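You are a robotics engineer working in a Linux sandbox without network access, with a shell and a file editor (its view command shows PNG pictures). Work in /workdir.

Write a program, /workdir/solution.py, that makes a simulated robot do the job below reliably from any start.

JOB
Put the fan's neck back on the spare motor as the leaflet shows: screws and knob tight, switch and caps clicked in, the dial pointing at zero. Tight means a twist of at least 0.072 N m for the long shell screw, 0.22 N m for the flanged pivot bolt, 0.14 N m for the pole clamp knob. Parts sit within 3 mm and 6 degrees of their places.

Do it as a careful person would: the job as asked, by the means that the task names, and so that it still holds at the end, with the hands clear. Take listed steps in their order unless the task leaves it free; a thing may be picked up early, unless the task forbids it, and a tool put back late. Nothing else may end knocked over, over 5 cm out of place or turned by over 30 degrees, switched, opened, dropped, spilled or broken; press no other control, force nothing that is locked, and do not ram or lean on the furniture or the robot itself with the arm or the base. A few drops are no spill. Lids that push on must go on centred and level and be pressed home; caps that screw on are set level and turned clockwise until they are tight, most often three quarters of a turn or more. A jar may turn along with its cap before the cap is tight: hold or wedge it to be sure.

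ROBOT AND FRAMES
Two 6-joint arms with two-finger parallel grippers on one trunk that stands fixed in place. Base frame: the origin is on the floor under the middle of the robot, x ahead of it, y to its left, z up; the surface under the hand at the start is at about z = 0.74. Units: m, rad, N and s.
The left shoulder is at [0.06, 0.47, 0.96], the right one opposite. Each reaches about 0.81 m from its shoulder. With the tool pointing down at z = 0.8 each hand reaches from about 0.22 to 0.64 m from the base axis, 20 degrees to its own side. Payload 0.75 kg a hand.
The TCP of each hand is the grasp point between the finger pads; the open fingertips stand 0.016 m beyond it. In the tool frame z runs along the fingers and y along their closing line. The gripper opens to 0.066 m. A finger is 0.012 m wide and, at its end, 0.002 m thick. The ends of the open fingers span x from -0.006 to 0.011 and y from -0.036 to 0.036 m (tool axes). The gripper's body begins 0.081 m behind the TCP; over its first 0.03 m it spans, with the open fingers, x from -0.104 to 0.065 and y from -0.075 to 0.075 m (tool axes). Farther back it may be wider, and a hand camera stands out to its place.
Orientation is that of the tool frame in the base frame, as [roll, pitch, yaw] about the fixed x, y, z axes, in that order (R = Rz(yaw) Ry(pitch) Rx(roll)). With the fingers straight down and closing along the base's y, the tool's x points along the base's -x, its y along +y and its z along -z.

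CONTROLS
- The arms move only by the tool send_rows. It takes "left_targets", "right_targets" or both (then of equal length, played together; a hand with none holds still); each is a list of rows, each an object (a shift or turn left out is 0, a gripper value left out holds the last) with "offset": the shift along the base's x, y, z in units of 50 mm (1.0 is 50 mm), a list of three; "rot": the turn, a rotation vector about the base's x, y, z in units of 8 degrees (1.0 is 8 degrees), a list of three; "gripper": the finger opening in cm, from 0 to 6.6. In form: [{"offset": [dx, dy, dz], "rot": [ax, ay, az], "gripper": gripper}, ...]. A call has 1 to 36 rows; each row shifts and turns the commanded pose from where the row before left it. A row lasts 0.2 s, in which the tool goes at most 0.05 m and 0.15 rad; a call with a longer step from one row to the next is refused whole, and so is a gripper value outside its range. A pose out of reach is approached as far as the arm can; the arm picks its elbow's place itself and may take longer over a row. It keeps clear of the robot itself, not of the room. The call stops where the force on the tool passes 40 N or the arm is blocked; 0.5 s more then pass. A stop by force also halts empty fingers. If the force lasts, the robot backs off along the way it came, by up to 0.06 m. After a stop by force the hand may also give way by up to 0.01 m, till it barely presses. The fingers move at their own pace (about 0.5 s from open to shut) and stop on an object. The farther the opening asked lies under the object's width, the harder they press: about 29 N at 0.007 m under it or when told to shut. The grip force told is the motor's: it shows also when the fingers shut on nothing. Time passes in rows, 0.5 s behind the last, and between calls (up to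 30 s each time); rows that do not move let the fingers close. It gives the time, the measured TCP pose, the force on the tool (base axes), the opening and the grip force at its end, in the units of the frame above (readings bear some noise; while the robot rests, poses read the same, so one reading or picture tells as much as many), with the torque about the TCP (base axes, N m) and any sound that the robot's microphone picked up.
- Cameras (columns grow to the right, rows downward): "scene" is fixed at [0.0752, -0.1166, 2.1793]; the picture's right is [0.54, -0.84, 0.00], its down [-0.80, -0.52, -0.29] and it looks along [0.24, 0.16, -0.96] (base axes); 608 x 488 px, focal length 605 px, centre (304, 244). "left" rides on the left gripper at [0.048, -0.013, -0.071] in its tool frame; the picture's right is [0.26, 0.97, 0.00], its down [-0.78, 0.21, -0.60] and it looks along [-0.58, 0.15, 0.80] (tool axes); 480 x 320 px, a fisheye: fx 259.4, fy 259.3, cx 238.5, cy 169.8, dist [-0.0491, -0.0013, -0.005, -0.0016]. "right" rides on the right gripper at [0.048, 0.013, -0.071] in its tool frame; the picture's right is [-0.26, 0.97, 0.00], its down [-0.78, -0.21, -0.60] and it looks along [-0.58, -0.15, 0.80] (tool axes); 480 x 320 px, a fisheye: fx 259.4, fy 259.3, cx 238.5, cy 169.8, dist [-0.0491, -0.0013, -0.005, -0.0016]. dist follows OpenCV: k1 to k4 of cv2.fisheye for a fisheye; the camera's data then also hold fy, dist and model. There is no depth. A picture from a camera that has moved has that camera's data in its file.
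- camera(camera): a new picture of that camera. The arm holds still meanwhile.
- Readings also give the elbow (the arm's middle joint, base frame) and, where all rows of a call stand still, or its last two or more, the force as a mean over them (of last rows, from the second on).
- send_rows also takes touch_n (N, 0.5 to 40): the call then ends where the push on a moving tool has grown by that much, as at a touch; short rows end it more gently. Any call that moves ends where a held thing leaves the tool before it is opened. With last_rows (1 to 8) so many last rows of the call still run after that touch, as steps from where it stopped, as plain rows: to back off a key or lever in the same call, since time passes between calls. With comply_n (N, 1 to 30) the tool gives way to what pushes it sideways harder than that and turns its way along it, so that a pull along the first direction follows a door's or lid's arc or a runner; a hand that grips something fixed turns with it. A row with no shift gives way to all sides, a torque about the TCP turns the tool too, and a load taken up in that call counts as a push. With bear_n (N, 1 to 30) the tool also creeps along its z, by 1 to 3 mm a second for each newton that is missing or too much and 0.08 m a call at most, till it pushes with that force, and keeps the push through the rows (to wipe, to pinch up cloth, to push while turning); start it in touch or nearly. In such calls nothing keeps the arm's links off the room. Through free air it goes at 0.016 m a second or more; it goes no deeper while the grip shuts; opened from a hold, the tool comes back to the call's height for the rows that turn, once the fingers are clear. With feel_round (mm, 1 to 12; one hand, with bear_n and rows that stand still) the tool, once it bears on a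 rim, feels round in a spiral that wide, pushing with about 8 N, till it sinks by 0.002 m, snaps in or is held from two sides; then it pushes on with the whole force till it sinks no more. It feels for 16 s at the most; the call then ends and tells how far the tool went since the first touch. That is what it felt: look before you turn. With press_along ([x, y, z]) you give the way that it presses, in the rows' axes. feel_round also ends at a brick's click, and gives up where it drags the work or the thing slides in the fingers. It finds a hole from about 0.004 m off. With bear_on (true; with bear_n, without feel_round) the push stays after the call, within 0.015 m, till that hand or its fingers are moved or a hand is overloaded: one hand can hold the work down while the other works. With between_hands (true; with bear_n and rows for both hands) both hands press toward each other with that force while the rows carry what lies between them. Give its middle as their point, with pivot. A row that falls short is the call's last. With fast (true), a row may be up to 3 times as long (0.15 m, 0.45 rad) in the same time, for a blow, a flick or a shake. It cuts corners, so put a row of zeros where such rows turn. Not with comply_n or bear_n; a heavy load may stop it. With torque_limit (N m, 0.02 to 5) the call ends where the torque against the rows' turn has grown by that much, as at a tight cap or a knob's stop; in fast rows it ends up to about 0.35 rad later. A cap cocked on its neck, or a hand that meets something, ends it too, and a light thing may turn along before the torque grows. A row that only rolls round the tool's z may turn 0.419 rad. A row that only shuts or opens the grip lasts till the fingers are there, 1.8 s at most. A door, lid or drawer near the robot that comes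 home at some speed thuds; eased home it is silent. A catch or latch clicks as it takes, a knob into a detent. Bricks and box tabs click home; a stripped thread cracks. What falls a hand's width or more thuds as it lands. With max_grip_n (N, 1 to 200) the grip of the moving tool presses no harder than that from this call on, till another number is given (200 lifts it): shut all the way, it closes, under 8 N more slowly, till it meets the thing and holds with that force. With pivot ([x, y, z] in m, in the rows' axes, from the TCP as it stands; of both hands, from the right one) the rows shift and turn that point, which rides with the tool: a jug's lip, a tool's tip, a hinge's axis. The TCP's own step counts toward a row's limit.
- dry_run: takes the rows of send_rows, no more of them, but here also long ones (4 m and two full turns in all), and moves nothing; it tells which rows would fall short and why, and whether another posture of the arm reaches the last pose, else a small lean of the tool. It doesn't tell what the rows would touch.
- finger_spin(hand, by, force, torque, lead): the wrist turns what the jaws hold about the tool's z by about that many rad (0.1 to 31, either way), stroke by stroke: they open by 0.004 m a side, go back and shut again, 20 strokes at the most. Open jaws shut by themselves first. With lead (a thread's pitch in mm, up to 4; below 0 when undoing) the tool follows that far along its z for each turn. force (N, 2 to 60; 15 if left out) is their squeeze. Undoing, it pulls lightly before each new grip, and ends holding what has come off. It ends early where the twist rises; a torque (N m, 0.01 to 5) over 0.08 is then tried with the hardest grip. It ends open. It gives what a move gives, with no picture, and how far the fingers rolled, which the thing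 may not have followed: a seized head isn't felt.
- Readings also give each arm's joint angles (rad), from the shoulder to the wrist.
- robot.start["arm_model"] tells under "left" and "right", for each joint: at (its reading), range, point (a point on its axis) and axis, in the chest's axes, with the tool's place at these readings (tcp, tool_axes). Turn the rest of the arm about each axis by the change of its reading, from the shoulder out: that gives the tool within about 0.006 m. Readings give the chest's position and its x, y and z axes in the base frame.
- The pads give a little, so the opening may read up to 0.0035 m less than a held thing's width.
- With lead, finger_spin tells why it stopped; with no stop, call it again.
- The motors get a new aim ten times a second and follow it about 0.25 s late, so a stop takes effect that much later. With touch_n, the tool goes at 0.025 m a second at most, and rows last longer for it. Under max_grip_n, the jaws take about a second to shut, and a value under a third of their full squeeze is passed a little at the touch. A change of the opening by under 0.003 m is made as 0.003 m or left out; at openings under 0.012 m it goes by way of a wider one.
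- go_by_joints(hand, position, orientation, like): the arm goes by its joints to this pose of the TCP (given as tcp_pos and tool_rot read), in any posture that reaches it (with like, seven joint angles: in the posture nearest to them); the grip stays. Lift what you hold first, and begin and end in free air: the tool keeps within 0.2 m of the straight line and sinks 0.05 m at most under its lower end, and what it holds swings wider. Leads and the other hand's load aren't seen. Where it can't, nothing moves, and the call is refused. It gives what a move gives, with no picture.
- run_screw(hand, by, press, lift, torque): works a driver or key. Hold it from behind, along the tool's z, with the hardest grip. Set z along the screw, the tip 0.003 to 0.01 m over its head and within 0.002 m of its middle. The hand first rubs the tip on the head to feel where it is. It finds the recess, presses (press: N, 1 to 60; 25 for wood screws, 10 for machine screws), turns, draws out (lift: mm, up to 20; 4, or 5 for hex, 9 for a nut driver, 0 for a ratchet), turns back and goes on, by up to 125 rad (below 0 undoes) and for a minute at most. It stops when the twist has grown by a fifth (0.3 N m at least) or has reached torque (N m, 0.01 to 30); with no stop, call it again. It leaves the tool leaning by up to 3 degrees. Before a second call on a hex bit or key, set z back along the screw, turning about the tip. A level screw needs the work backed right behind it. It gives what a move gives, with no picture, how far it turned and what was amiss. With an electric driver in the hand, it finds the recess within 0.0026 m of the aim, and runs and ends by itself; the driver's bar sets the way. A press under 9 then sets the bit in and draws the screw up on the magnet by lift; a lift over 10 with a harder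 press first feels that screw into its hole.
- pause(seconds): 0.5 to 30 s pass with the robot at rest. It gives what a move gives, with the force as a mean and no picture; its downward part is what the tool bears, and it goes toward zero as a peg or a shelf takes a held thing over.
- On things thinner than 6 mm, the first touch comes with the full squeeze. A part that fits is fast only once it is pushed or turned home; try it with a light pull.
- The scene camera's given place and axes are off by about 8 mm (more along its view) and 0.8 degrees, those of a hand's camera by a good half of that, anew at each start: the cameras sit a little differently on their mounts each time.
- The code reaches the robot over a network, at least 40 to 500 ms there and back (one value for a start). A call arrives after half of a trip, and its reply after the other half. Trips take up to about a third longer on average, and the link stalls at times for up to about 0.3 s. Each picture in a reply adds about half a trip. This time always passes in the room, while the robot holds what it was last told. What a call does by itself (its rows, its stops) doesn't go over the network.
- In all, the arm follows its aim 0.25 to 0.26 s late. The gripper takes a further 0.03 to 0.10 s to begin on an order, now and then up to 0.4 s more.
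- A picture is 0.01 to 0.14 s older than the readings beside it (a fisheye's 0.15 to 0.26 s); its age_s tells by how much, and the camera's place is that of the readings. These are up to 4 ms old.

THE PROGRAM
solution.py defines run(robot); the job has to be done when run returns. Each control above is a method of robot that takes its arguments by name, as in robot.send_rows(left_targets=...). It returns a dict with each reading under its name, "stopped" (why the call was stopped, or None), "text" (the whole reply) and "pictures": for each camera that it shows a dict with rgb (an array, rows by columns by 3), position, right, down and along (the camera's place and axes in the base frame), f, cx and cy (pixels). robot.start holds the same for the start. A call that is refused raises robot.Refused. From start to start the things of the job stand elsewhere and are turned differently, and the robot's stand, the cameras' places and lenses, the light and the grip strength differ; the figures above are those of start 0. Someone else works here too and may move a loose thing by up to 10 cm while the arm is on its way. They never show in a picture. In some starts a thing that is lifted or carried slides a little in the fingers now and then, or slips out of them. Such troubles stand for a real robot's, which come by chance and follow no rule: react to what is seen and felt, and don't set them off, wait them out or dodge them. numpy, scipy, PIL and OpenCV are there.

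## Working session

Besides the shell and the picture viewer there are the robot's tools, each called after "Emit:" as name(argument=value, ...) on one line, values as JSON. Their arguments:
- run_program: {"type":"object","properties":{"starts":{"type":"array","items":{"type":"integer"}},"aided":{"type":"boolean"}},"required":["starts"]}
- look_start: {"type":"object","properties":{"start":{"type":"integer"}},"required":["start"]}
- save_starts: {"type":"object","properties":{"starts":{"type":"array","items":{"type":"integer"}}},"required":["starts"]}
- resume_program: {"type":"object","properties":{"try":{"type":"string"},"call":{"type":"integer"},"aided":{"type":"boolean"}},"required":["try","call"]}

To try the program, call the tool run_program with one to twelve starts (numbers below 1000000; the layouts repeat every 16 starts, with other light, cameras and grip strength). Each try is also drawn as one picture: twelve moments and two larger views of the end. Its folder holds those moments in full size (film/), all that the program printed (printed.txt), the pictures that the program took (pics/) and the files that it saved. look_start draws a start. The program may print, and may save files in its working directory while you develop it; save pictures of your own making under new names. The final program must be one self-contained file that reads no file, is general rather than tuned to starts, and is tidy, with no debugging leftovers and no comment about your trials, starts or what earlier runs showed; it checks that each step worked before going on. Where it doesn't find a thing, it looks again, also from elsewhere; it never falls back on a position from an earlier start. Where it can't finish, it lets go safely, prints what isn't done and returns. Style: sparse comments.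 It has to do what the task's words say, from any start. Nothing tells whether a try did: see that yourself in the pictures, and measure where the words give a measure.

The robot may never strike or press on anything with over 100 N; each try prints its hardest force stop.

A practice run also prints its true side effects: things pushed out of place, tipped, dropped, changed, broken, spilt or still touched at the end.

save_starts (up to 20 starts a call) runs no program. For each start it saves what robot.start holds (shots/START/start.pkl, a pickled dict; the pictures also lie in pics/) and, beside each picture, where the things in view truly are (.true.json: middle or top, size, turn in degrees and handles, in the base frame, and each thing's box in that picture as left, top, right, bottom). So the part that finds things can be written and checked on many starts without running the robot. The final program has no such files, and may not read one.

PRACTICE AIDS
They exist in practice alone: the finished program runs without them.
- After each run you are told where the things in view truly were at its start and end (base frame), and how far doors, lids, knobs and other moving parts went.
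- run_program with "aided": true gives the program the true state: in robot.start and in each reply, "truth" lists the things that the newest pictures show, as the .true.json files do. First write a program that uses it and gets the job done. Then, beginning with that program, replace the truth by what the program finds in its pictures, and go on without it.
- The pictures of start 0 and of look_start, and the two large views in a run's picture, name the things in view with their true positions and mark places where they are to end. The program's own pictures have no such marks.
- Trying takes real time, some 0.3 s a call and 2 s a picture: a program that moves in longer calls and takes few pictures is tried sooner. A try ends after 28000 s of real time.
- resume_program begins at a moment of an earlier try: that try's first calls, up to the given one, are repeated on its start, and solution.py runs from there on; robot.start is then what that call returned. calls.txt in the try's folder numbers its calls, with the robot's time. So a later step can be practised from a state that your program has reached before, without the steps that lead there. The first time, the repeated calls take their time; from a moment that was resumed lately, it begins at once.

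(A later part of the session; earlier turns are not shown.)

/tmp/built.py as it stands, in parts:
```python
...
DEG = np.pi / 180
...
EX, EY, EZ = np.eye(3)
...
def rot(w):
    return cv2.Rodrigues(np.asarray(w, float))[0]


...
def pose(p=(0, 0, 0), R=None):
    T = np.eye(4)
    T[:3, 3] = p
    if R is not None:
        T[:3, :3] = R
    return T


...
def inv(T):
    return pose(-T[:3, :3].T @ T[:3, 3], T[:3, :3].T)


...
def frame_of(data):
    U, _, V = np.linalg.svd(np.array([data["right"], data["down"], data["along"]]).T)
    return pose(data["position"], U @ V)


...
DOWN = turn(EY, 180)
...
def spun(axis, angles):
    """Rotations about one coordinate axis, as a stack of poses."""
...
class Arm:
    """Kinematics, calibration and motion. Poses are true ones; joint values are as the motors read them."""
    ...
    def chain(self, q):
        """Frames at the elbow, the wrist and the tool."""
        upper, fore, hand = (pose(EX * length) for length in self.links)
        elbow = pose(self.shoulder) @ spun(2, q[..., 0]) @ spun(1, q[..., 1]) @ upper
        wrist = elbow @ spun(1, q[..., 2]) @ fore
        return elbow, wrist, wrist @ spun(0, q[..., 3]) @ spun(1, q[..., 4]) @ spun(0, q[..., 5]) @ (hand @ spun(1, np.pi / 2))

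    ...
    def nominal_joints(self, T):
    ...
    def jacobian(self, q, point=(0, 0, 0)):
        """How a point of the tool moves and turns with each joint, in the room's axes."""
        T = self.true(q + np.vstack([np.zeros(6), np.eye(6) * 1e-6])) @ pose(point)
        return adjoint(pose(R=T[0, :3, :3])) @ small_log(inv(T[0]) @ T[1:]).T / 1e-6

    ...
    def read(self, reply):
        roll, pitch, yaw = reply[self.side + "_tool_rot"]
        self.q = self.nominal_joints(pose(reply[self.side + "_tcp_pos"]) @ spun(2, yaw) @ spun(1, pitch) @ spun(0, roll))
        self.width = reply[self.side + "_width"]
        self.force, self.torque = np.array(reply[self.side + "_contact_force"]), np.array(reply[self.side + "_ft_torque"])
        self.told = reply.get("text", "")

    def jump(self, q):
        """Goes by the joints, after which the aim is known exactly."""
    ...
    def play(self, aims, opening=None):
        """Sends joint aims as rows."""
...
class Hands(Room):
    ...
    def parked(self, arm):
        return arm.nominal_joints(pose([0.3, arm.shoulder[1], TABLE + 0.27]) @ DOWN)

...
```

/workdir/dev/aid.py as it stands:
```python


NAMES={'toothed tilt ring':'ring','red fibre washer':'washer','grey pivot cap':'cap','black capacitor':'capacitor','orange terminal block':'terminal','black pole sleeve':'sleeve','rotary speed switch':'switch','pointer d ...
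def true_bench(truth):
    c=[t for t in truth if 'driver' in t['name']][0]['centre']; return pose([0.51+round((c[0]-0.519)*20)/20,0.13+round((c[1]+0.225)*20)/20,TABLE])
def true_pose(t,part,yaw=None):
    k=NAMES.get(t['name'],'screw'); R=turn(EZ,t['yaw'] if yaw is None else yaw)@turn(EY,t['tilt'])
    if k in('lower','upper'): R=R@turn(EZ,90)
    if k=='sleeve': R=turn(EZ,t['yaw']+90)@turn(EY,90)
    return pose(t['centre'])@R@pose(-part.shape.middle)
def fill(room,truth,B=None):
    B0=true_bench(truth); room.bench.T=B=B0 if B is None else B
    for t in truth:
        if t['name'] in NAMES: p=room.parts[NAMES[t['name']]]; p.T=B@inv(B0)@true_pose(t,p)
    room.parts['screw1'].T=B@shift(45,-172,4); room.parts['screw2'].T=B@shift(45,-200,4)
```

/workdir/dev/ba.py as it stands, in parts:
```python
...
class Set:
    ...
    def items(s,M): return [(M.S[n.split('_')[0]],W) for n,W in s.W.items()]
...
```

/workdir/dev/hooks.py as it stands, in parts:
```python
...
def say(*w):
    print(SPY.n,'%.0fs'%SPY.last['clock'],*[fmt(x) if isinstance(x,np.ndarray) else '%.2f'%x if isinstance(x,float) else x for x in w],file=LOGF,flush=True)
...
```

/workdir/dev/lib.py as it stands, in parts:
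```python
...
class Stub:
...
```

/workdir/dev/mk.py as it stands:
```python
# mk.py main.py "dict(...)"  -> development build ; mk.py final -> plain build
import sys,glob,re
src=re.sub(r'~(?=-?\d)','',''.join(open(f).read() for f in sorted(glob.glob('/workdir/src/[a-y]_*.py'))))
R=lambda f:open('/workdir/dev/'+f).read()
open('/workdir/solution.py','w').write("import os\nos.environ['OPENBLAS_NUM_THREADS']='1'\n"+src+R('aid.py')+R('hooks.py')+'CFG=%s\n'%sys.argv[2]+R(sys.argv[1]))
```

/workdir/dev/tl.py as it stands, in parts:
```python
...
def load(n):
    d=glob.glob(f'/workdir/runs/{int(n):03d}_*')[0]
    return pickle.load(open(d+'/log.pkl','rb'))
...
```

View /workdir/v/a.png

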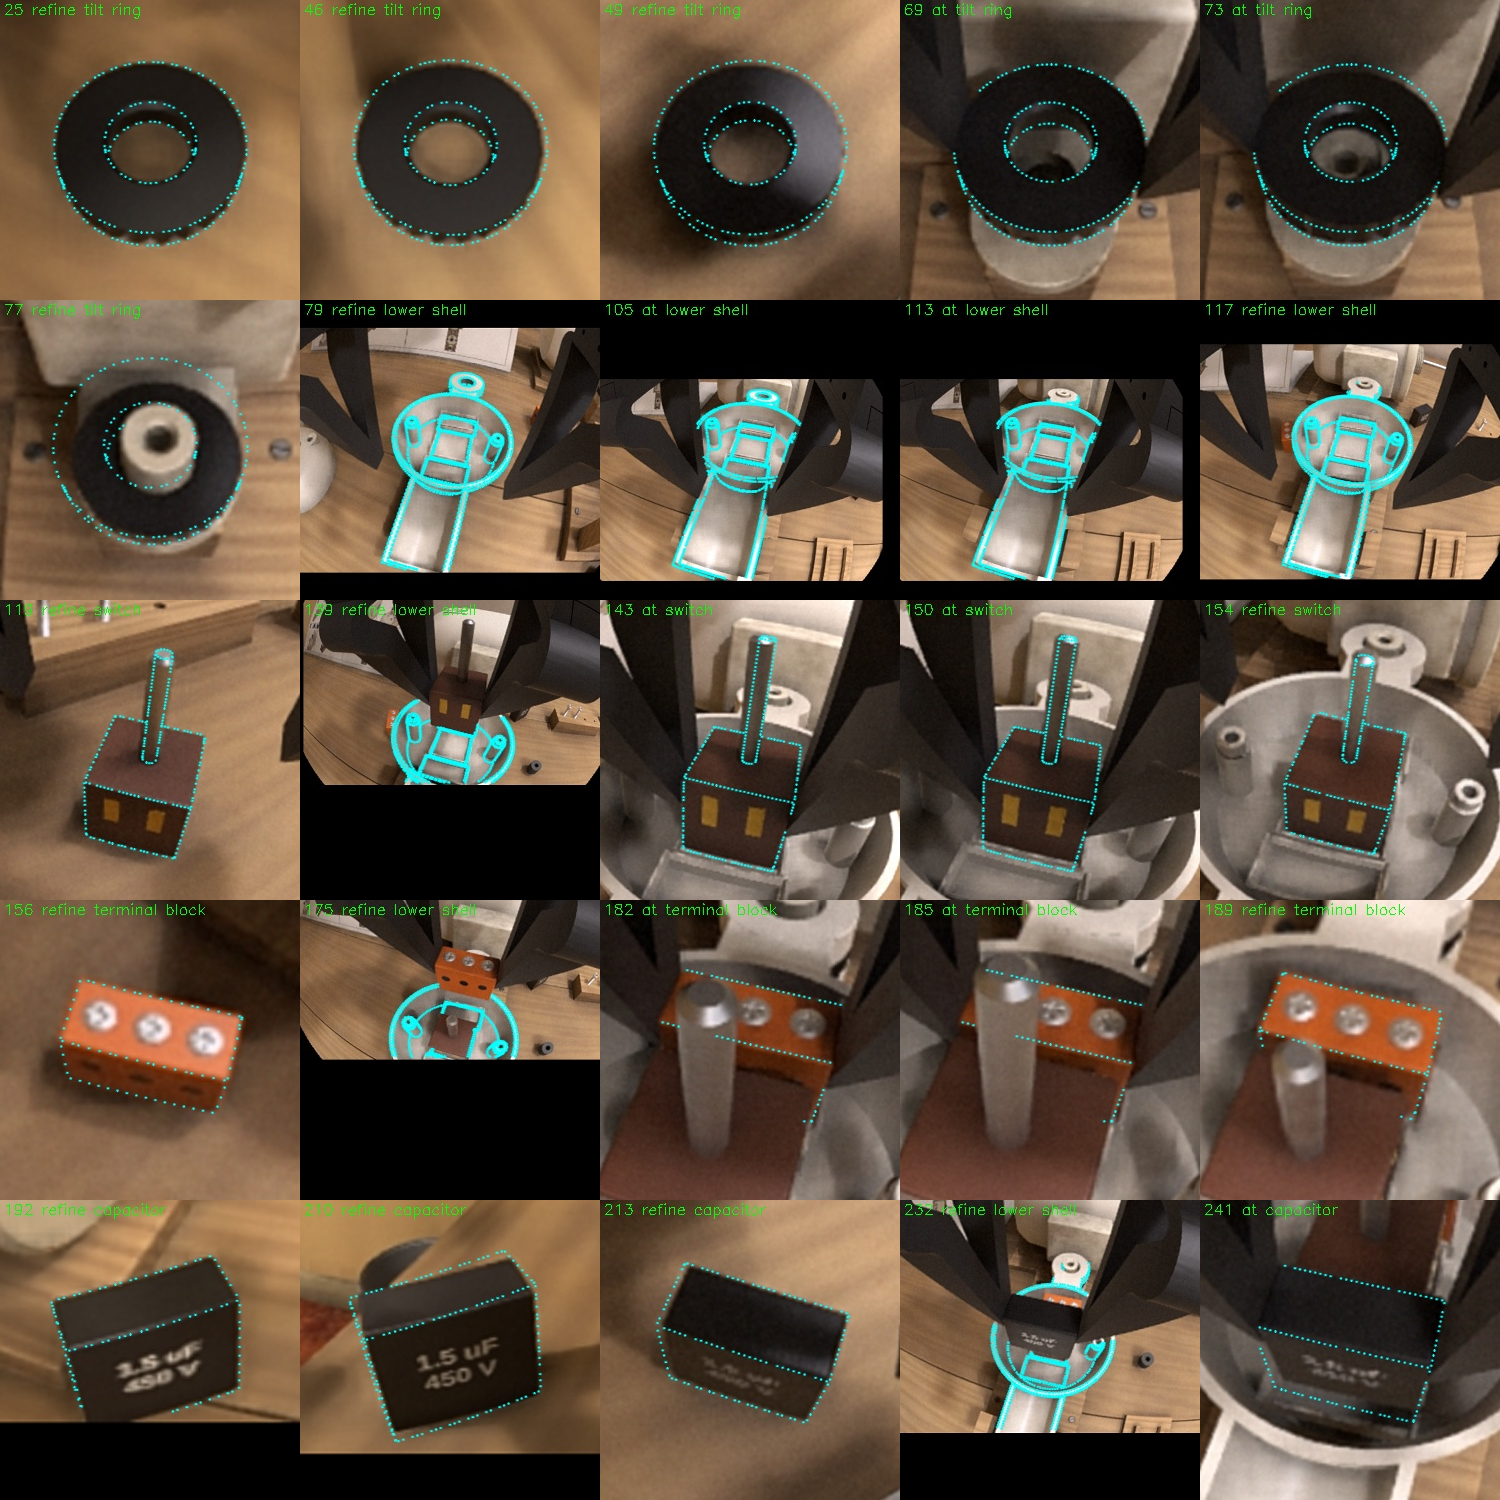

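```bash
cd /workdir/dev
cat >> lib.py <<'E'
def calls(run):
    f=open(glob.glob('/workdir/runs/'+run)[0]+'/calls.pkl','rb'); L=[]
    try:
        while True: L.append(pickle.load(f))
    except (EOFError,pickle.UnpicklingError): return L
E
cat > s1.py <<'E'
from lib import *
def series(run):
    L=calls(run); arms={s:Arm(Stub(L[0][3]),s) for s in('left','right')}; C={}; out=[]
    for n,name,k,r in L[1:]:
        if name=='go_by_joints':
            a=arms[k['hand']]; ro,pi,ya=k['orientation']; C[a.side]=pose(k['position'])@spun(2,ya)@spun(1,pi)@spun(0,ro); a.read(r)
        if name=='send_rows':
            s='left' if 'left_targets' in k else 'right'; a=arms[s]; q0=a.q; a0=a.nominal_joints(C[s]); A=[]
            for row in k[s+'_targets']:
                C[s]=pose(C[s][:3,3]+np.array(row['offset'])*.05,rot(np.array(row['rot'])*8*DEG)@C[s][:3,:3]); A.append(a.nominal_joints(C[s]))
            a.read(r); out.append(dict(n=n,side=s,rows=len(A),a0=a0,a1=A[-1],A=np.array(A),q0=q0,q1=a.q,F=a.force,M=a.torque,w=a.width,J=a.jacobian(a.q),clock=r['clock']))
    return out
if __name__=='__main__':
    f=lambda v:' '.join('%5.1f'%(x*1000) for x in v)
    for d in series(sys.argv[1]):
        if int(sys.argv[2])<=d['n']<=int(sys.argv[3]) and d['rows']<8: print(d['n'],d['rows'],'da',f(d['a1']-d['a0']),'| dq',f(d['q1']-d['q0']),'| a-q',f(d['a1']-d['q1']),'q5 %.2f'%d['q1'][4])
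E
export OMP_NUM_THREADS=1 OPENBLAS_NUM_THREADS=1; python s1.py 008_start1 26 36; python s1.py 008_start1 61 72;  python s1.py 008_start1 120 135
```

```text
26 1 da   9.3  27.5 -22.1  -1.8 -30.1   9.9 | dq   4.6  29.5 -29.9   2.6 -16.8   1.9 | a-q   6.6  -7.1 -17.5  -3.0  -5.2   9.6 q5 1.09
27 3 da  -1.4   9.0  18.2  -7.2 -18.8   2.0 | dq   0.9   7.2   3.2  -5.3 -19.4   1.8 | a-q   4.3  -5.3  -2.5  -4.9  -4.6   9.9 q5 1.07
28 1 da  -0.0   4.3   0.0  -1.7  12.5   2.9 | dq   0.4   4.9   2.3  -8.0   1.6   6.3 | a-q   4.0  -6.0  -4.8   1.4   6.2   6.5 q5 1.07
29 1 da  -0.0   0.0   0.0   9.3  -0.0  -8.5 | dq  -0.0   4.5  -1.8   7.9   9.3  -1.5 | a-q   4.0 -10.4  -3.0   2.8  -3.1  -0.5 q5 1.08
30 1 da  -0.0 -35.4  -0.0  -6.5 -11.0  -1.0 | dq  -0.0  -5.3   0.1   0.1  -4.6  -7.2 | a-q   4.0 -40.6  -3.1  -3.8  -9.4   5.8 q5 1.07
31 1 da   0.0   0.0   0.0  -2.6  -0.7  12.2 | dq   0.1  -2.8   1.5  -4.6 -10.0   9.0 | a-q   3.9 -37.8  -4.6  -1.8  -0.1   8.9 q5 1.06
32 1 da   0.0   0.0  -0.0   5.6  15.4  -8.6 | dq  -0.2  -0.5  -1.1   1.0  17.6  -0.2 | a-q   4.1 -37.3  -3.5   2.8  -2.3   0.5 q5 1.08
33 1 da   0.0  32.9   0.0   1.3 -14.5  -2.9 | dq   1.8   0.8  -1.5  -1.0 -11.3  -0.1 | a-q   2.3  -5.2  -2.0   5.1  -5.5  -2.3 q5 1.07
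34 3 da  -6.9  13.3   5.4   6.3 -15.1  -6.1 | dq  -2.1  18.3   3.2   8.5 -17.3  -8.7 | a-q  -2.5 -10.3   0.2   2.9  -3.3   0.4 q5 1.05
35 1 da  -0.0 -33.9  -0.0  -9.0  10.7  11.0 | dq  -1.1  -7.5   3.8  -3.6   2.5   6.7 | a-q  -1.4 -36.7  -3.7  -2.5   4.9   4.6 q5 1.06
36 1 da   0.0   0.0   0.0   0.0   0.0   0.0 | dq   0.4  -0.2  -1.7  -4.7   5.7   5.9 | a-q  -1.8 -36.5  -2.0   2.2  -0.8  -1.3 q5 1.06
61 3 da   2.4  52.1   9.3 -19.4 -47.7  12.0 | dq   2.4  56.9 -13.7 -18.2 -23.7   7.0 | a-q   1.7  -4.3 -18.3  -5.9  -4.8   3.5 q5 1.39
62 3 da  -0.0   1.5  23.7   6.9 -32.6  -7.2 | dq   0.9   4.7  17.2  -0.2 -39.4  -0.3 | a-q   0.8  -7.6 -11.9   1.3   1.9  -3.4 q5 1.35
63 1 da  -0.0  -0.0   0.0   0.0  17.5  -0.0 | dq  -0.3  -0.9   2.1  -0.1  17.3  -3.2 | a-q   1.1  -6.6 -13.9   1.4   2.1  -0.2 q5 1.37
64 1 da   0.0  -0.0   0.0   1.5 -13.7   9.3 | dq   0.1   5.9 -11.2   5.0  -1.4   8.0 | a-q   1.0 -12.5  -2.7  -2.1 -10.2   1.1 q5 1.37
65 1 da  -0.0   0.0  -0.0  -7.6  10.2 -10.5 | dq  -0.0  -0.5   4.7  -7.7  -4.0  -5.5 | a-q   1.0 -11.9  -7.4  -2.0   3.9  -3.9 q5 1.36
66 1 da   0.0   0.0   0.0   8.1   2.5   6.0 | dq   0.1  -1.7   5.6   4.7  -2.0  -2.9 | a-q   0.9 -10.3 -13.0   1.5   8.5   5.0 q5 1.36
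67 1 da  -0.0 -33.8  -0.0  -4.0   0.9   4.7 | dq   0.2  -7.2  -6.0  -2.3  13.2   9.8 | a-q   0.7 -36.9  -7.0  -0.2  -3.9  -0.1 q5 1.38
68 1 da  -0.0  36.5   0.0   4.1 -12.6 -11.5 | dq  -0.2   3.1  -2.5   4.0  -9.7 -12.0 | a-q   0.9  -3.6  -4.4  -0.2  -6.8   0.4 q5 1.37
70 2 da  -5.0 -30.5  14.7  -1.1 -10.0  10.8 | dq  -0.7  -0.1  19.2  -0.9 -19.6   4.3 | a-q  -3.4 -34.0  -9.0  -0.4   2.8   7.0 q5 1.35
71 2 da  -0.7  36.1   7.1   0.7 -13.3  -0.1 | dq   0.0   1.5  -0.4   0.7  -3.0   3.8 | a-q  -4.1   0.7  -1.5  -0.4  -7.5   3.0 q5 1.34
72 2 da  -0.1   3.8   0.8  -0.8  -1.6  -6.0 | dq   0.8  -0.8   8.4   0.4  -8.5  -1.4 | a-q  -5.1   5.3  -9.0  -1.6  -0.7  -1.7 q5 1.34
120 2 da  -1.6  29.1  -3.3  -2.5 -29.6  -8.6 | dq  -2.3  35.5 -13.0   1.1 -27.5  -6.9 | a-q  -4.1  -5.9 -17.8  -3.6  -4.3  -2.5 q5 0.95
121 2 da   4.2   3.4  20.5  -4.6 -12.8  10.0 | dq   0.2   6.7   6.4  -8.4 -13.6  12.4 | a-q  -0.2  -9.2  -3.7   0.2  -3.5  -4.9 q5 0.94
122 1 da  -0.0  -0.0   0.0  12.0   9.3 -15.3 | dq   0.3  -0.5   2.5   6.0   0.2 -16.4 | a-q  -0.4  -8.7  -6.3   6.2   5.6  -3.8 q5 0.94
123 1 da  -0.0  -0.0   0.0   1.2  -0.0  13.6 | dq  -0.2   1.6   1.0   8.9   9.9   2.9 | a-q  -0.2 -10.4  -7.3  -1.5  -4.3   6.9 q5 0.95
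124 1 da  -0.0 -34.3  -0.0 -10.7 -14.6   4.1 | dq  -0.1  -0.3  -1.1  -8.0  -8.1  10.2 | a-q  -0.1 -44.4  -6.2  -4.1 -10.8   0.8 q5 0.94
125 1 da  -0.0  -3.5  -0.0   5.4   0.0 -12.2 | dq  -0.0  -5.7   0.5   4.0 -11.7  -7.9 | a-q  -0.1 -42.2  -6.7  -2.8   0.9  -3.5 q5 0.93
126 1 da  -0.0  32.0   0.0  -6.5  17.5   7.7 | dq  -0.3  -0.6   2.8  -5.1  15.5  -3.0 | a-q   0.3  -9.7  -9.5  -4.1   2.9   7.2 q5 0.94
127 1 da  -0.0  -0.0   0.0   8.0 -11.3   3.8 | dq   0.9   0.3   0.0   6.2  -1.0   7.5 | a-q  -0.6  -9.9  -9.6  -2.3  -7.4   3.5 q5 0.94
128 3 da  -0.2  13.8 -11.8  -9.4 -16.0  -8.1 | dq  -0.1   9.5  -5.5 -10.2 -10.5   2.1 | a-q  -0.7  -5.7 -15.8  -1.5 -12.8  -6.7 q5 0.93
129 1 da   0.0   5.9  -0.0   9.0  -1.8  -4.3 | dq  -0.4   3.6   1.7   9.1 -11.9 -12.4 | a-q  -0.3  -3.4 -17.5  -1.6  -2.7   1.4 q5 0.92
130 1 da   0.0   1.6   0.0  -6.5  14.3  13.2 | dq  -0.1   1.2   2.0   0.3   2.9   6.2 | a-q  -0.2  -3.0 -19.5  -8.3   8.7   8.5 q5 0.92
131 1 da  -0.0   0.0  -0.0  -2.5   3.1   0.8 | dq  -0.0   3.8  -5.7 -10.6  14.4  12.9 | a-q  -0.2  -6.8 -13.8  -0.2  -2.7  -3.6 q5 0.94
132 1 da   0.0 -31.8  -0.0  12.0 -11.2 -17.9 | dq  -0.1   2.0 -22.1   7.3   4.5 -17.0 | a-q  -0.1 -40.6   8.4   4.5 -18.3  -4.5 q5 0.94
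133 1 da  -0.0  36.0  -0.0   0.9  17.3  11.5 | dq  -0.3  -0.3  11.7   6.7   0.0   4.0 | a-q   0.2  -4.3  -3.3  -1.2  -1.1   3.1 q5 0.94
134 1 da  -0.0   0.0  -0.0  -8.5   1.4   0.0 | dq   0.5   8.5  -1.4  -6.8   9.5   2.5 | a-q  -0.3 -12.8  -1.9  -2.9  -9.2   0.6 q5 0.95
135 1 da   0.0   0.0   0.0   0.0   0.0   0.0 | dq   1.0  -0.0   0.9  -0.2  -5.9  -1.8 | a-q  -1.3 -12.8  -2.9  -2.7  -3.3   2.5 q5 0.95
```

```bash
cd /workdir/dev && export OMP_NUM_THREADS=1 OPENBLAS_NUM_THREADS=1; cat > s2.py <<'E'
from s1 import *
f=lambda v:' '.join('%5.1f'%(x*1000) for x in v)
for run in sys.argv[1:]:
  for d in series(run):
    if d['rows']==1 and np.abs(d['a1']-d['a0']).max()<1e-5 and d['w']>0.06: print(d['n'],'| dq',f(d['q1']-d['q0']),'| a-q',f(d['a1']-d['q1']),'| cart',f(d['J']@(d['q1']-d['q0'])))
E
python s2.py 008_start1 008_start17; cat e4.py | head -40
```

```text
45 | dq  -0.2  -0.8  -0.3   2.3   1.3  -1.3 | a-q   1.0 -33.0 -21.5  -0.9   4.9   0.0 | cart  -0.3   0.1   0.5   0.6   1.9   0.1
76 | dq   0.1  -2.4   3.8  -1.1  -4.1   0.2 | a-q  -5.3 -44.4 -10.7   1.8   3.3  -1.8 | cart  -0.0  -0.2   0.2  -2.4  -1.4  -0.0
116 | dq  -0.6  -2.1   0.6   1.6   0.1  -1.3 | a-q   1.0 -29.3 -20.9  -3.2   4.6  -3.7 | cart  -0.0   0.0   0.8   0.0  -2.0   0.0
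153 | dq  -0.0  -1.3  -1.5   3.7  -1.7  -4.7 | a-q   2.4 -32.5 -11.6  -6.6  -0.5   5.2 | cart   1.0  -0.5   1.3  -2.9  -5.0   2.0
188 | dq  -0.1  -0.2  -0.8  -0.0   1.0  -0.1 | a-q  -0.7 -39.6  -7.9  -2.3  -4.9   4.6 | cart  -0.0  -0.1   0.3  -0.0   0.0  -0.0
209 | dq  -0.3  -0.2   0.6  -2.3   2.3   0.7 | a-q   1.8 -32.5  -2.2   3.9   0.6   4.7 | cart  -0.3  -0.7  -0.2  -2.3   1.0   2.0
247 | dq  -0.1  -1.7   2.3   0.2  -6.3  -0.5 | a-q  -1.8 -37.4  -6.7  -3.1  -2.0   4.4 | cart   0.5  -0.5   0.1  -3.8  -4.2   0.2
40 | dq  -0.0  -2.5  -0.8   0.4   0.3  -0.2 | a-q   0.2 -38.2  -7.7  -0.8  -2.8   4.1 | cart   0.2   0.6   1.5   2.9  -0.9   0.0
82 | dq  -0.4  -0.8   0.6   4.9  -1.2   1.1 | a-q  -1.3 -41.0 -17.4  -3.5   3.9  -3.5 | cart   0.6   0.5   0.3   3.0  -4.0  -2.0
125 | dq   0.6   0.2  -1.9  -1.6   3.0   1.4 | a-q  -1.5 -32.3 -19.2   0.4   2.9   0.1 | cart  -0.0  -0.0   0.4  -0.0   2.0  -0.0
165 | dq  -0.5  -0.6  -0.8   0.8   3.3  -0.6 | a-q   2.0 -33.5 -18.1  -5.2  -1.8   9.9 | cart  -0.1   0.2   0.5   1.9  -0.0   0.8
201 | dq  -0.6   0.9  -1.9   2.3   1.8  -1.4 | a-q  -3.4 -42.1 -10.6  -5.6  -1.8   4.0 | cart   0.2   0.0   0.1   2.0  -1.0   0.3
226 | dq  -0.4  -2.4   2.4  -3.5   2.3   1.6 | a-q  -1.0 -31.3  -2.8   9.0   1.3  -3.0 | cart  -0.4  -1.1   0.3  -3.0   0.4   2.0
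263 | dq   0.2   0.6  -2.7  -0.0   5.0   0.3 | a-q   0.3 -33.3 -19.6   2.7   5.0  -5.5 | cart  -0.1   0.2   0.5   1.9   2.1  -0.1
def main(b):
    import builtins
    builtins.print=lambda *a,**k:None
    h='left'
    def tag(t): LOG[-1][1]['tag']=t
    def rel(t,d,n=1,hold=0,**k):
        b.call('send_rows',left_targets=[{'offset':list(np.array(d)/50/n)}]*n+[{'offset':[0,0,0]}]*hold,**k); tag((t,d))
        b.cmd[h]=(b.cmd[h][0]+np.array(d)/1000,b.cmd[h][1])
    def joint(h,p,R):
        b.call('go_by_joints',hand=h,position=list(p),orientation=list(Rot.from_matrix(R).as_euler('xyz'))); b.cmd[h]=(np.array(p,float),R); tag(('joint',p))
    joint('right',[0.3,-0.4,1.0],DOWN)
    joint(h,[0.42,0.14,0.90],DOWN)
    for i in range(3): rel('zero',[0,0,0])
    for i in range(6): rel('up',[0,0,30]); rel('down',[0,0,-30])
    for i in range(6): rel('up',[0,0,30],10); rel('slow',[0,0,-30],10)
    for i in range(8): rel('tiny',[0,0.02,0])
    for i in range(4): rel('tiny10',[0,0.02,0],10)
    for ax in np.eye(3)[[1,0,2]]:
        for sg in (-1,1):
            for i in range(12): rel('step',list(ax*sg*0.5))
    joint(h,[0.27,0.27,0.86],DOWN)
    for g in (6.6,5,3.5,2,1,0):
        b.call('send_rows',left_targets=[{'gripper':g}]); tag(('grip',g)); b.pic(h); tag(('finger',g))
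    rel('near',[0,0,-85],4)
    rel('touch',[0,0,-40],10,touch_n=4); rel('zero',[0,0,0]); b.pic(h); tag('touch'); rel('up',[0,0,40],2); rel('down',[0,0,-30],2)
    rel('plain',[0,0,-10],3)
    for i in range(10):
        rel('press',[0,0,-6],2,2)
        if i%3==0: b.pic(h); tag('press')
        if b.last['stopped']: break
    rel('up',[0,0,100],4)
    joint(h,[0.27,0.27,0.77],DOWN)
    for n in (5,15,28):
        rel('bear',[0,0,0],15,bear_n=n); rel('zero',[0,0,0]); b.pic(h); tag('bear')
    rel('up',[0,0,60],2); rel('down',[0,0,-30],2)
    joint(h,[0.27,0.27,0.95],DOWN)
```

```bash
cd /workdir/dev && export OMP_NUM_THREADS=1 OPENBLAS_NUM_THREADS=1; cat > s3.py <<'E'
from lib import *
f=lambda v:' '.join('%5.1f'%(x*1000) for x in v)
L=calls(sys.argv[1]); arms={s:Arm(Stub(L[0][3]),s) for s in('left','right')}; last=L[0][3]; c=0; D=[]
for n,name,k,r in L[1:]:
    if name=='camera':
        s=k['camera']; a=arms[s]; a.read(last); qp=a.q; qj=a.zeros+a.signs*np.array(last[s+'_joint angles'])[[0,1,3,4,5,6]]
        qc=a.nominal_joints(frame_of(r['pictures'][s])@inv(a.mount)); c+=1
        if s=='left' and c>12 and c<36: print(n,'pose-joint',f(qp-qj),'| cam-joint',f(qc-qj))
    else: last=r
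print(last['text']); print({k:v for k,v in [x for x in L if x[1]=='camera'][-1][3]['pictures']['left'].items() if k!='rgb'})
for n,name,k,r in L[26:37]: print(n,r.get('right_joint angles'),r.get('clock'))
E
python s3.py 008_start1
```

```text
49 pose-joint   0.6   0.5  -0.9  -0.9  -0.4   0.1 | cam-joint  -0.6   1.1  -3.4  -0.9   2.6  -1.7
58 pose-joint   1.0   1.0  -2.0  -1.3   0.5   2.6 | cam-joint  -0.4   1.1  -2.8  -0.8   2.0   0.3
60 pose-joint   0.4   1.7  -2.0   0.8   1.5   0.5 | cam-joint   0.2   2.5  -6.8  -0.3   4.5  -0.3
69 pose-joint   0.6   1.0  -2.9  -0.1  -0.2  -0.6 | cam-joint   0.6   1.9  -4.4  -0.4   1.8  -0.7
73 pose-joint   0.8   0.6   0.3   0.1  -1.2  -0.8 | cam-joint   0.1   2.4  -3.1  -0.0   2.1  -1.1
77 pose-joint   1.1   0.7  -0.7  -0.3  -0.6   2.2 | cam-joint   0.8   2.6  -4.1  -1.1   3.4   0.6
79 pose-joint   0.8   3.2  -2.9  -0.3   2.9   1.1 | cam-joint   0.5   3.1  -3.2  -0.5   2.8   1.1
97 pose-joint   0.2   1.0  -0.8   0.7  -0.8   0.1 | cam-joint  -0.1   1.7  -1.9  -0.6   1.6   0.2
99 pose-joint   0.3   0.8  -2.3  -0.9   0.1   1.6 | cam-joint   0.1   1.4  -3.4  -1.1   1.7  -0.2
105 pose-joint   0.1   2.1  -3.3   1.2   1.4  -2.6 | cam-joint  -0.2   1.3  -2.4  -0.1   1.5  -1.3
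113 pose-joint  -0.3  -0.1  -2.9   1.1   1.5   0.0 | cam-joint  -0.1   0.2  -3.2  -0.8   2.3   0.2
117 pose-joint  -1.0   0.4  -1.3   0.3  -0.2  -0.8 | cam-joint  -0.4   1.1  -2.8  -0.8   2.9   0.8
119 pose-joint  -0.2   2.0  -3.5   0.5   2.3   1.3 | cam-joint  -1.0   2.4  -4.1  -0.2   2.9   0.0
137 pose-joint   0.7   0.7   0.7  -0.3  -0.6   0.5 | cam-joint  -0.2   2.6  -4.9   0.2   4.4  -1.3
139 pose-joint   0.0   1.3  -1.2  -0.7  -0.2  -0.8 | cam-joint   0.3   2.6  -4.0  -2.0   1.8   0.7
143 pose-joint   0.2   1.0  -1.1   0.3  -1.5  -2.8 | cam-joint  -0.3   3.0  -3.6  -1.8   1.6  -0.0
150 pose-joint  -0.3   0.2  -1.8  -0.4   1.5  -0.7 | cam-joint  -0.5   0.8  -4.0  -2.7   3.5   0.8
154 pose-joint   1.8   0.2  -0.2   1.0  -1.8   0.6 | cam-joint   1.4   0.5  -1.8  -0.6   0.8   0.9
156 pose-joint   0.2   0.8  -1.6   0.9  -0.9  -1.6 | cam-joint  -0.7   0.3  -1.5   0.7   0.7  -2.3
173 pose-joint  -0.1   1.2  -1.8  -2.1   2.3   0.4 | cam-joint  -1.6  -0.4   0.4  -1.1   1.4  -1.0
175 pose-joint   1.7   2.0  -3.0  -1.3   0.5  -0.7 | cam-joint   1.6   2.6  -4.5  -1.1   1.9  -0.3
182 pose-joint   0.4   1.3  -3.0  -0.3   1.0   0.3 | cam-joint   0.7   1.6  -4.5  -1.2   2.3   0.8
clock: 320.1
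left_tcp_pos: [0.4095, 0.1332, 0.8416]
left_tool_rot: [3.07, -0.049, -3.093]
left_contact_force: [0.6, -1.2, -0.9]
left_mean force: [1.9, -1.8, -0.17]
left_ft_torque: [-0.25, -0.24, 0.0]
left_width: 0.0658
left_finger_force: 0.1
left_joint angles: [0.771, 0.649, 0.0, 1.342, -0.012, 1.237, 0.822]
left_elbow: [0.224, 0.3098, 1.1631]
right_tcp_pos: [0.2964, -0.4694, 1.0159]
right_tool_rot: [-3.133, 0.014, -2.644]
right_contact_force: [1.8, -0.6, -0.4]
right_mean force: [1.64, 0.09, -0.24]
right_ft_torque: [0.01, -0.03, 0.01]
right_width: 0.0658
right_finger_force: 0.1
right_joint angles: [0.003, -0.405, 0.0, 2.122, 0.0, 1.408, -0.496]
right_elbow: [-0.0041, -0.47, 1.259]
left joints allow a turn about the tool's z of: [3.84, -2.094]
chest position: [-0.0002, 0.0002, 0.96]
chest axes: [[1.0, 0.0, 0.0], [0.0, 1.0, 0.0], [0.0, 0.0, 1.0]]
{'position': array([0.37, 0.11, 0.91]), 'right': array([-0.3 ,  0.95,  0.08]), 'down': array([0.8 , 0.2 , 0.57]), 'along': array([ 0.53,  0.24, -0.82]), 'f': 259.4, 'cx': 238.5, 'cy': 169.8, 'fy': 259.3, 'dist': array([-0.05, -0.  , -0.01, -0.  ]), 'model': 'fisheye', 'age_s': 0.19}
26 [0.747, 0.866, 0.0, 1.175, 0.04, 1.087, -0.017] 63.8
27 [0.749, 0.873, 0.0, 1.178, 0.035, 1.068, -0.014] 65.0
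28 [0.749, 0.878, 0.0, 1.18, 0.028, 1.072, -0.009] 65.8
29 [0.749, 0.881, 0.0, 1.18, 0.035, 1.079, -0.01] 66.7
30 [0.749, 0.876, 0.0, 1.178, 0.035, 1.075, -0.017] 67.6
31 [0.749, 0.874, 0.0, 1.178, 0.031, 1.068, -0.009] 68.4
32 [0.749, 0.874, 0.0, 1.178, 0.031, 1.082, -0.009] 69.2
33 [0.75, 0.874, 0.0, 1.178, 0.031, 1.07, -0.009] 70.0
34 [0.749, 0.892, 0.0, 1.182, 0.04, 1.052, -0.017] 71.2
35 [0.747, 0.887, 0.0, 1.183, 0.037, 1.058, -0.012] 72.1
36 [0.747, 0.885, 0.0, 1.183, 0.031, 1.063, -0.005] 73.1
```

```bash
cd /workdir/dev && export OMP_NUM_THREADS=1 OPENBLAS_NUM_THREADS=1; cat > m_e5.py <<'E'
def main(job):
    a=job.arms[0]; job.arms[1].jump(job.parked(job.arms[1]))
    q0=a.nominal_joints(pose([0.42,0.13,0.93])@DOWN); a.jump(q0)
    def rep(t):
        qj=a.zeros+a.signs*np.array(SPY.last['left_joint angles'])[[0,1,3,4,5,6]]
        say(t,'aim',' '.join('%5.1f'%x for x in (a.aim-q0)*1000),'| q',' '.join('%3.0f'%x for x in (qj-q0)*1000))
    rep('jump')
    for i in range(4): a.play([a.aim]); rep('zero')
    for i in range(3): a.read(SPY.pause(seconds=0.5)); rep('pause')
    w=np.array([1,0,0,1,1,1])*1e-3
    for s in (12,-12,12,-12):
        a.play([a.aim+w*s]); rep('step')
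        for i in range(2): a.read(SPY.pause(seconds=0.5)); rep('pause')
        for i in range(2): a.play([a.aim]); rep('zero')
    for s in [2]*7+[-2]*10+[2]*6:
        a.play([a.aim+w*s]); rep('ramp')
    for s in (-12,12,-12,12):
        a.play([a.aim+w*s*(i+1)/4 for i in range(4)]); rep('slow'); a.play([a.aim]); rep('zero')
    for s in (-25,25,-25,25):
        a.play([a.aim+np.array([0,s,0,0,0,0])*1e-3]); rep('shoulder'); a.play([a.aim]); rep('zero')
    for s in [-2]*7+[2]*7:
        a.jump(a.aim+w*s); rep('jump')
E
python mk.py m_e5.py "dict()"
```

```text
(no output)
```

Emit:
run_program(starts=[1], aided=true)

```text
start 1: the program ran to its end; ended at 74 s after 82 calls; force stops 0; side effects: none; picture: runs/009_start1/film.png
truly, at the start (base frame, m): toothed tilt ring middle [0.448, -0.105, 0.744], turned -165.0 degrees; lower neck shell middle [0.401, 0.296, 0.757], turned -85.0 degrees; black capacitor middle [0.558, 0.041, 0.755], turned 132.0 degrees; orange terminal block middle [0.471, 0.212, 0.752], turned 23.0 degrees; black pole sleeve middle [0.307, 0.102, 0.756], turned -17.0 degrees; upper neck shell middle [0.347, 0.461, 0.758], turned 145.0 degrees; red fibre washer middle [0.292, -0.098, 0.742], turned -89.0 degrees; rotary speed switch middle [0.479, -0.04, 0.771], turned -48.0 degrees; long shell screw middle [0.555, -0.042, 0.766], turned -90.0 degrees; long shell screw middle [0.555, -0.07, 0.766], turned -90.0 degrees; flanged pivot bolt middle [0.35, -0.188, 0.747], turned -29.0 degrees; grey pivot cap middle [0.451, -0.181, 0.747], turned 91.0 degrees; pointer dial middle [0.366, -0.121, 0.751], turned -176.0 degrees; rubber cord bush middle [0.457, 0.024, 0.749], turned -122.0 degrees; pole clamp knob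 middle [0.592, -0.212, 0.753], turned -6.0 degrees; yellow cross screwdriver middle [0.519, -0.225, 0.848], turned 83.0 degrees
truly, at the end (base frame, m): toothed tilt ring middle [0.448, -0.105, 0.744], turned -165.0 degrees; lower neck shell middle [0.401, 0.296, 0.757], turned -85.0 degrees; black capacitor middle [0.558, 0.041, 0.755], turned 132.0 degrees; orange terminal block middle [0.471, 0.212, 0.752], turned 23.0 degrees; black pole sleeve middle [0.307, 0.102, 0.756], turned -17.0 degrees; upper neck shell middle [0.347, 0.461, 0.758], turned 145.0 degrees; red fibre washer middle [0.292, -0.098, 0.742], turned -89.0 degrees; rotary speed switch middle [0.479, -0.04, 0.771], turned -48.0 degrees; long shell screw middle [0.555, -0.042, 0.766], turned -90.0 degrees; long shell screw middle [0.555, -0.07, 0.766], turned -90.0 degrees; flanged pivot bolt middle [0.35, -0.188, 0.747], turned -29.0 degrees; grey pivot cap middle [0.451, -0.181, 0.747], turned 91.0 degrees; pointer dial middle [0.366, -0.121, 0.751], turned -176.0 degrees; rubber cord bush middle [0.457, 0.024, 0.749], turned -122.0 degrees; new propeller middle [0.368, -0.616, 0.757], turned -40.0 degrees; yellow cross screwdriver middle [0.519, -0.225, 0.848], turned 83.0 degrees
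```

```bash
cd /workdir && cat runs/009_start1/log.txt | cut -d' ' -f2- | sed 's/  */ /g; s/\.0//g'
```

```text
3s jump aim 0 0 0 0 0 0 | q 5 1 6 -1 1 -1
4s zero aim 0 0 0 0 0 0 | q 5 1 8 -1 -1 -0
5s zero aim 0 0 0 0 0 0 | q 5 1 8 -1 -1 -0
6s zero aim 0 0 0 0 0 0 | q 5 1 8 -1 -1 -0
6s zero aim 0 0 0 0 0 0 | q 5 3 9 -1 -1 -0
8s pause aim 0 0 0 0 0 0 | q 3 3 9 -1 -1 -0
9s pause aim 0 0 0 0 0 0 | q 3 3 9 -1 -1 -0
10s pause aim 0 0 0 0 0 0 | q 3 3 9 -1 -1 -0
11s step aim 12 0 0 12 12 12 | q 8 5 9 6 6 12
12s pause aim 12 0 0 12 12 12 | q 10 5 9 6 6 12
13s pause aim 12 0 0 12 12 12 | q 10 5 9 6 6 12
14s zero aim 12 0 0 12 12 12 | q 10 7 9 6 6 12
14s zero aim 12 0 0 12 12 12 | q 10 7 9 6 6 12
15s step aim 0 0 0 0 0 0 | q 1 7 11 1 -2 6
16s pause aim 0 0 0 0 0 0 | q 1 7 11 1 -4 6
18s pause aim 0 0 0 0 0 0 | q 1 7 11 1 -4 6
18s zero aim 0 0 0 0 0 0 | q 1 7 11 1 -4 6
19s zero aim 0 0 0 0 0 0 | q 1 7 13 1 -4 6
20s step aim 12 0 0 12 12 12 | q 8 7 13 8 6 11
21s pause aim 12 0 0 12 12 12 | q 10 7 13 8 6 11
22s pause aim 12 0 0 12 12 12 | q 10 7 13 8 8 11
23s zero aim 12 0 0 12 12 12 | q 10 7 13 8 8 11
24s zero aim 12 0 0 12 12 12 | q 10 8 13 8 8 11
25s step aim 0 0 0 0 0 0 | q 1 8 13 3 1 6
26s pause aim 0 0 0 0 0 0 | q 1 8 13 3 1 6
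27s pause aim 0 0 0 0 0 0 | q 1 8 13 1 1 6
28s zero aim 0 0 0 0 0 0 | q 1 8 13 1 1 6
28s zero aim 0 0 0 0 0 0 | q 1 8 13 1 1 6
29s ramp aim 2 0 0 2 2 2 | q 1 8 13 1 1 6
30s ramp aim 4 0 0 4 4 4 | q 1 8 13 1 1 7
31s ramp aim 6 0 0 6 6 6 | q 5 8 13 1 1 6
32s ramp aim 8 0 0 8 8 8 | q 5 8 13 8 1 6
32s ramp aim 10 0 0 10 10 10 | q 7 8 13 10 8 9
33s ramp aim 12 0 0 12 12 12 | q 10 8 13 10 10 12
34s ramp aim 14 0 0 14 14 14 | q 10 8 11 10 10 12
35s ramp aim 12 0 0 12 12 12 | q 10 8 11 10 10 12
36s ramp aim 10 0 0 10 10 10 | q 10 8 11 10 13 12
37s ramp aim 8 0 0 8 8 8 | q 10 10 11 10 12 11
38s ramp aim 6 0 0 6 6 6 | q 8 10 11 10 8 7
38s ramp aim 4 0 0 4 4 4 | q 5 10 11 10 8 6
39s ramp aim 2 0 0 2 2 2 | q 5 10 11 3 6 6
40s ramp aim 0 0 0 0 0 0 | q 3 10 11 3 5 6
41s ramp aim -2 0 0 -2 -2 -2 | q 1 10 9 3 5 4
42s ramp aim -4 0 0 -4 -4 -4 | q -0 10 9 -2 3 2
42s ramp aim -6 0 0 -6 -6 -6 | q -4 10 6 -2 3 -0
43s ramp aim -4 0 0 -4 -4 -4 | q -4 10 6 -2 1 -1
44s ramp aim -2 0 0 -2 -2 -2 | q -4 10 6 -2 1 -0
45s ramp aim 0 0 0 0 0 0 | q -2 10 8 -2 -1 2
46s ramp aim 2 0 0 2 2 2 | q -0 10 8 -2 -1 -0
46s ramp aim 4 0 0 4 4 4 | q -0 10 8 4 -1 -0
47s ramp aim 6 0 0 6 6 6 | q 1 10 8 4 5 4
49s slow aim -6 0 0 -6 -6 -6 | q -2 10 8 -1 -2 2
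50s zero aim -6 0 0 -6 -6 -6 | q -2 10 8 -1 -2 2
51s slow aim 6 0 0 6 6 6 | q 3 10 8 6 6 6
52s zero aim 6 0 0 6 6 6 | q 5 10 8 6 6 7
53s slow aim -6 0 0 -6 -6 -6 | q -4 10 9 -2 1 -8
54s zero aim -6 0 0 -6 -6 -6 | q -4 10 8 -6 -1 -8
56s slow aim 6 0 0 6 6 6 | q 3 12 9 3 -1 -0
56s zero aim 6 0 0 6 6 6 | q 3 12 11 3 -1 -0
57s shoulder aim 6 -25 0 6 6 6 | q 3 10 11 3 8 2
58s zero aim 6 -25 0 6 6 6 | q 3 10 9 3 8 4
59s shoulder aim 6 0 0 6 6 6 | q 3 10 9 3 5 4
60s zero aim 6 0 0 6 6 6 | q 3 10 11 3 3 4
61s shoulder aim 6 -25 0 6 6 6 | q 3 10 11 3 6 4
61s zero aim 6 -25 0 6 6 6 | q 3 10 11 3 6 4
62s shoulder aim 6 0 0 6 6 6 | q 3 10 9 3 3 4
63s zero aim 6 0 0 6 6 6 | q 3 10 9 3 3 4
64s jump aim 4 0 0 4 4 4 | q 3 10 9 3 5 4
65s jump aim 2 0 0 2 2 2 | q 3 10 9 3 5 4
66s jump aim 0 0 0 0 0 0 | q 3 10 9 3 5 4
66s jump aim -2 0 0 -2 -2 -2 | q -0 10 9 3 1 -0
67s jump aim -4 0 0 -4 -4 -4 | q -0 10 9 -2 -4 -1
68s jump aim -6 0 0 -6 -6 -6 | q -2 10 9 -2 -4 -1
69s jump aim -8 0 0 -8 -8 -8 | q -6 10 9 -2 -4 -5
70s jump aim -6 0 0 -6 -6 -6 | q -6 10 9 -2 -4 -5
70s jump aim -4 0 0 -4 -4 -4 | q -6 10 9 -2 -4 -3
71s jump aim -2 0 0 -2 -2 -2 | q -6 12 9 -2 -4 -3
72s jump aim 0 0 0 0 0 0 | q -4 12 9 -2 -4 -0
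73s jump aim 2 0 0 2 2 2 | q -0 12 9 -2 -4 4
74s jump aim 4 0 0 4 4 4 | q -0 12 9 4 5 4
74s jump aim 6 0 0 6 6 6 | q 1 12 9 4 5 6
74s STEP end real 37 cpu 1
```

```bash
cd /workdir/dev && export OMP_NUM_THREADS=1 OPENBLAS_NUM_THREADS=1
cat > s4.py <<'E'
from s1 import *
import cv2
img=np.full((900,1500,3),255,np.uint8)
for ri,run in enumerate(sys.argv[1:]):
  S=series(run)
  for side in('left','right'):
    D=[d for d in S if d['side']==side]
    tau=np.array([d['J'].T@np.r_[d['F'],d['M']] for d in D]); e=np.array([d['a1']-d['q1'] for d in D]); q=np.array([d['q1'] for d in D])
    a=Arm(Stub(calls(run)[0][3]),side); E,W,T=a.chain(q)
    # lever arms for gravity
    rad=np.stack([np.cos(q[:,0]),np.sin(q[:,0]),0*q[:,0]],1); tz=(T[:,:3,2]*rad).sum(1); tx=(T[:,:3,0]*rad).sum(1)
    for j in range(6):
        ax=np.array([d['J'][3:,j] for d in D]); g=lambda v:(np.cross(v,-EZ)*ax).sum(1)
        X=np.stack([-tau[:,j],np.ones(len(D))*(j in(0,5))]+[np.cos(q[:,1])*(j==1),np.cos(q[:,1]+q[:,2])*(j in(1,2)),g(T[:,:3,2])*(0<j<5),g(T[:,:3,0])*(0<j<5)],1)
        c=np.linalg.lstsq(X,e[:,j],rcond=1e-6)[0]; r=e[:,j]-X@c
        print(run,side,j,'Kp %.0f'%(1/c[0]),np.round(c[1:]*1000,1),'res %.1f'%(r.std()*1000),'tau pct',np.percentile(tau[:,j],[5,25,50,75,95]).round(2))
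E
python s4.py 008_start1 008_start17
```

```text
008_start1 left 0 Kp 279 [-0.5  0.   0.   0.   0. ] res 3.4 tau pct [-0.57 -0.22  0.02  0.23  0.54]
008_start1 left 1 Kp 236 [  0.    2.2 -11.5   1.7   8.3] res 11.1 tau pct [-7.61 -1.99 -0.58  1.28  3.41]
008_start1 left 2 Kp 569 [ 0.   0.  -5.3  7.1  1.6] res 6.8 tau pct [-4.41 -2.04 -0.25  1.82  4.63]
008_start1 left 3 Kp 127 [-0.   0.   0.  -7.6 -1.1] res 3.5 tau pct [-0.26 -0.07  0.03  0.13  0.3 ]
008_start1 left 4 Kp 2558 [ -0.    0.    0.  -11.    3.8] res 6.9 tau pct [-2.78 -0.59  0.13  1.54  3.52]
008_start1 left 5 Kp 36 [0.5 0.  0.  0.  0. ] res 4.9 tau pct [-0.08 -0.04 -0.01  0.05  0.08]
008_start1 right 0 Kp 980 [1. 0. 0. 0. 0.] res 2.8 tau pct [-0.9  -0.3   0.01  0.36  1.07]
008_start1 right 1 Kp 249 [ -0.    1.  -16.1   0.5   3.4] res 11.8 tau pct [-2.51 -1.27  0.17  1.31  3.43]
008_start1 right 2 Kp 458 [ 0.  -0.  -8.4 -4.9  2.3] res 6.4 tau pct [-4.36 -2.8   0.05  2.8   4.79]
008_start1 right 3 Kp 470 [ -0.    0.    0.  -10.5  -0.2] res 4.3 tau pct [-0.41 -0.09  0.01  0.14  0.52]
008_start1 right 4 Kp 11924 [ 0.   0.   0.  -3.1 -0. ] res 5.9 tau pct [-3.32 -1.83 -0.09  1.71  3.29]
008_start1 right 5 Kp -39 [3. 0. 0. 0. 0.] res 4.7 tau pct [-0.09 -0.05  0.    0.04  0.09]
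008_start17 left 0 Kp 237 [-0.1  0.   0.   0.   0. ] res 3.1 tau pct [-0.68 -0.28 -0.01  0.23  0.57]
008_start17 left 1 Kp 251 [  0.    4.4 -14.7 -13.3   5. ] res 10.6 tau pct [-5.64 -2.25 -0.75  0.83  3.36]
008_start17 left 2 Kp 706 [ 0.   0.  -8.8  6.8  1.8] res 5.3 tau pct [-4.57 -2.03 -0.69  1.75  4.41]
008_start17 left 3 Kp 78 [ 0.   0.   0.   2.8 -0.2] res 3.6 tau pct [-0.23 -0.08  0.01  0.11  0.32]
008_start17 left 4 Kp 1711 [-0.   0.   0.  -6.5  0.1] res 4.8 tau pct [-2.48 -0.55  0.14  1.38  3.21]
008_start17 left 5 Kp 33 [-0.9  0.   0.   0.   0. ] res 5.5 tau pct [-0.08 -0.04  0.01  0.04  0.08]
008_start17 right 0 Kp 1316 [0.6 0.  0.  0.  0. ] res 2.4 tau pct [-0.63 -0.21  0.17  0.37  1.17]
008_start17 right 1 Kp 201 [  0.    0.5 -13.8  -8.9   4.1] res 9.7 tau pct [-2.57 -0.82  0.03  1.53  3.86]
008_start17 right 2 Kp 552 [ 0.   0.  -8.2 11.6 -0.5] res 4.5 tau pct [-3.36 -1.58  0.71  2.86  4.73]
008_start17 right 3 Kp 327 [  0.    0.    0.  -12.5   0.4] res 3.4 tau pct [-0.58 -0.07  0.04  0.13  0.37]
008_start17 right 4 Kp 7617 [ -0.    0.    0.  -12.4  -0.5] res 4.4 tau pct [-2.47 -1.    0.6   1.82  3.49]
008_start17 right 5 Kp -61 [1.7 0.  0.  0.  0. ] res 5.8 tau pct [-0.09 -0.04  0.01  0.04  0.08]
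```

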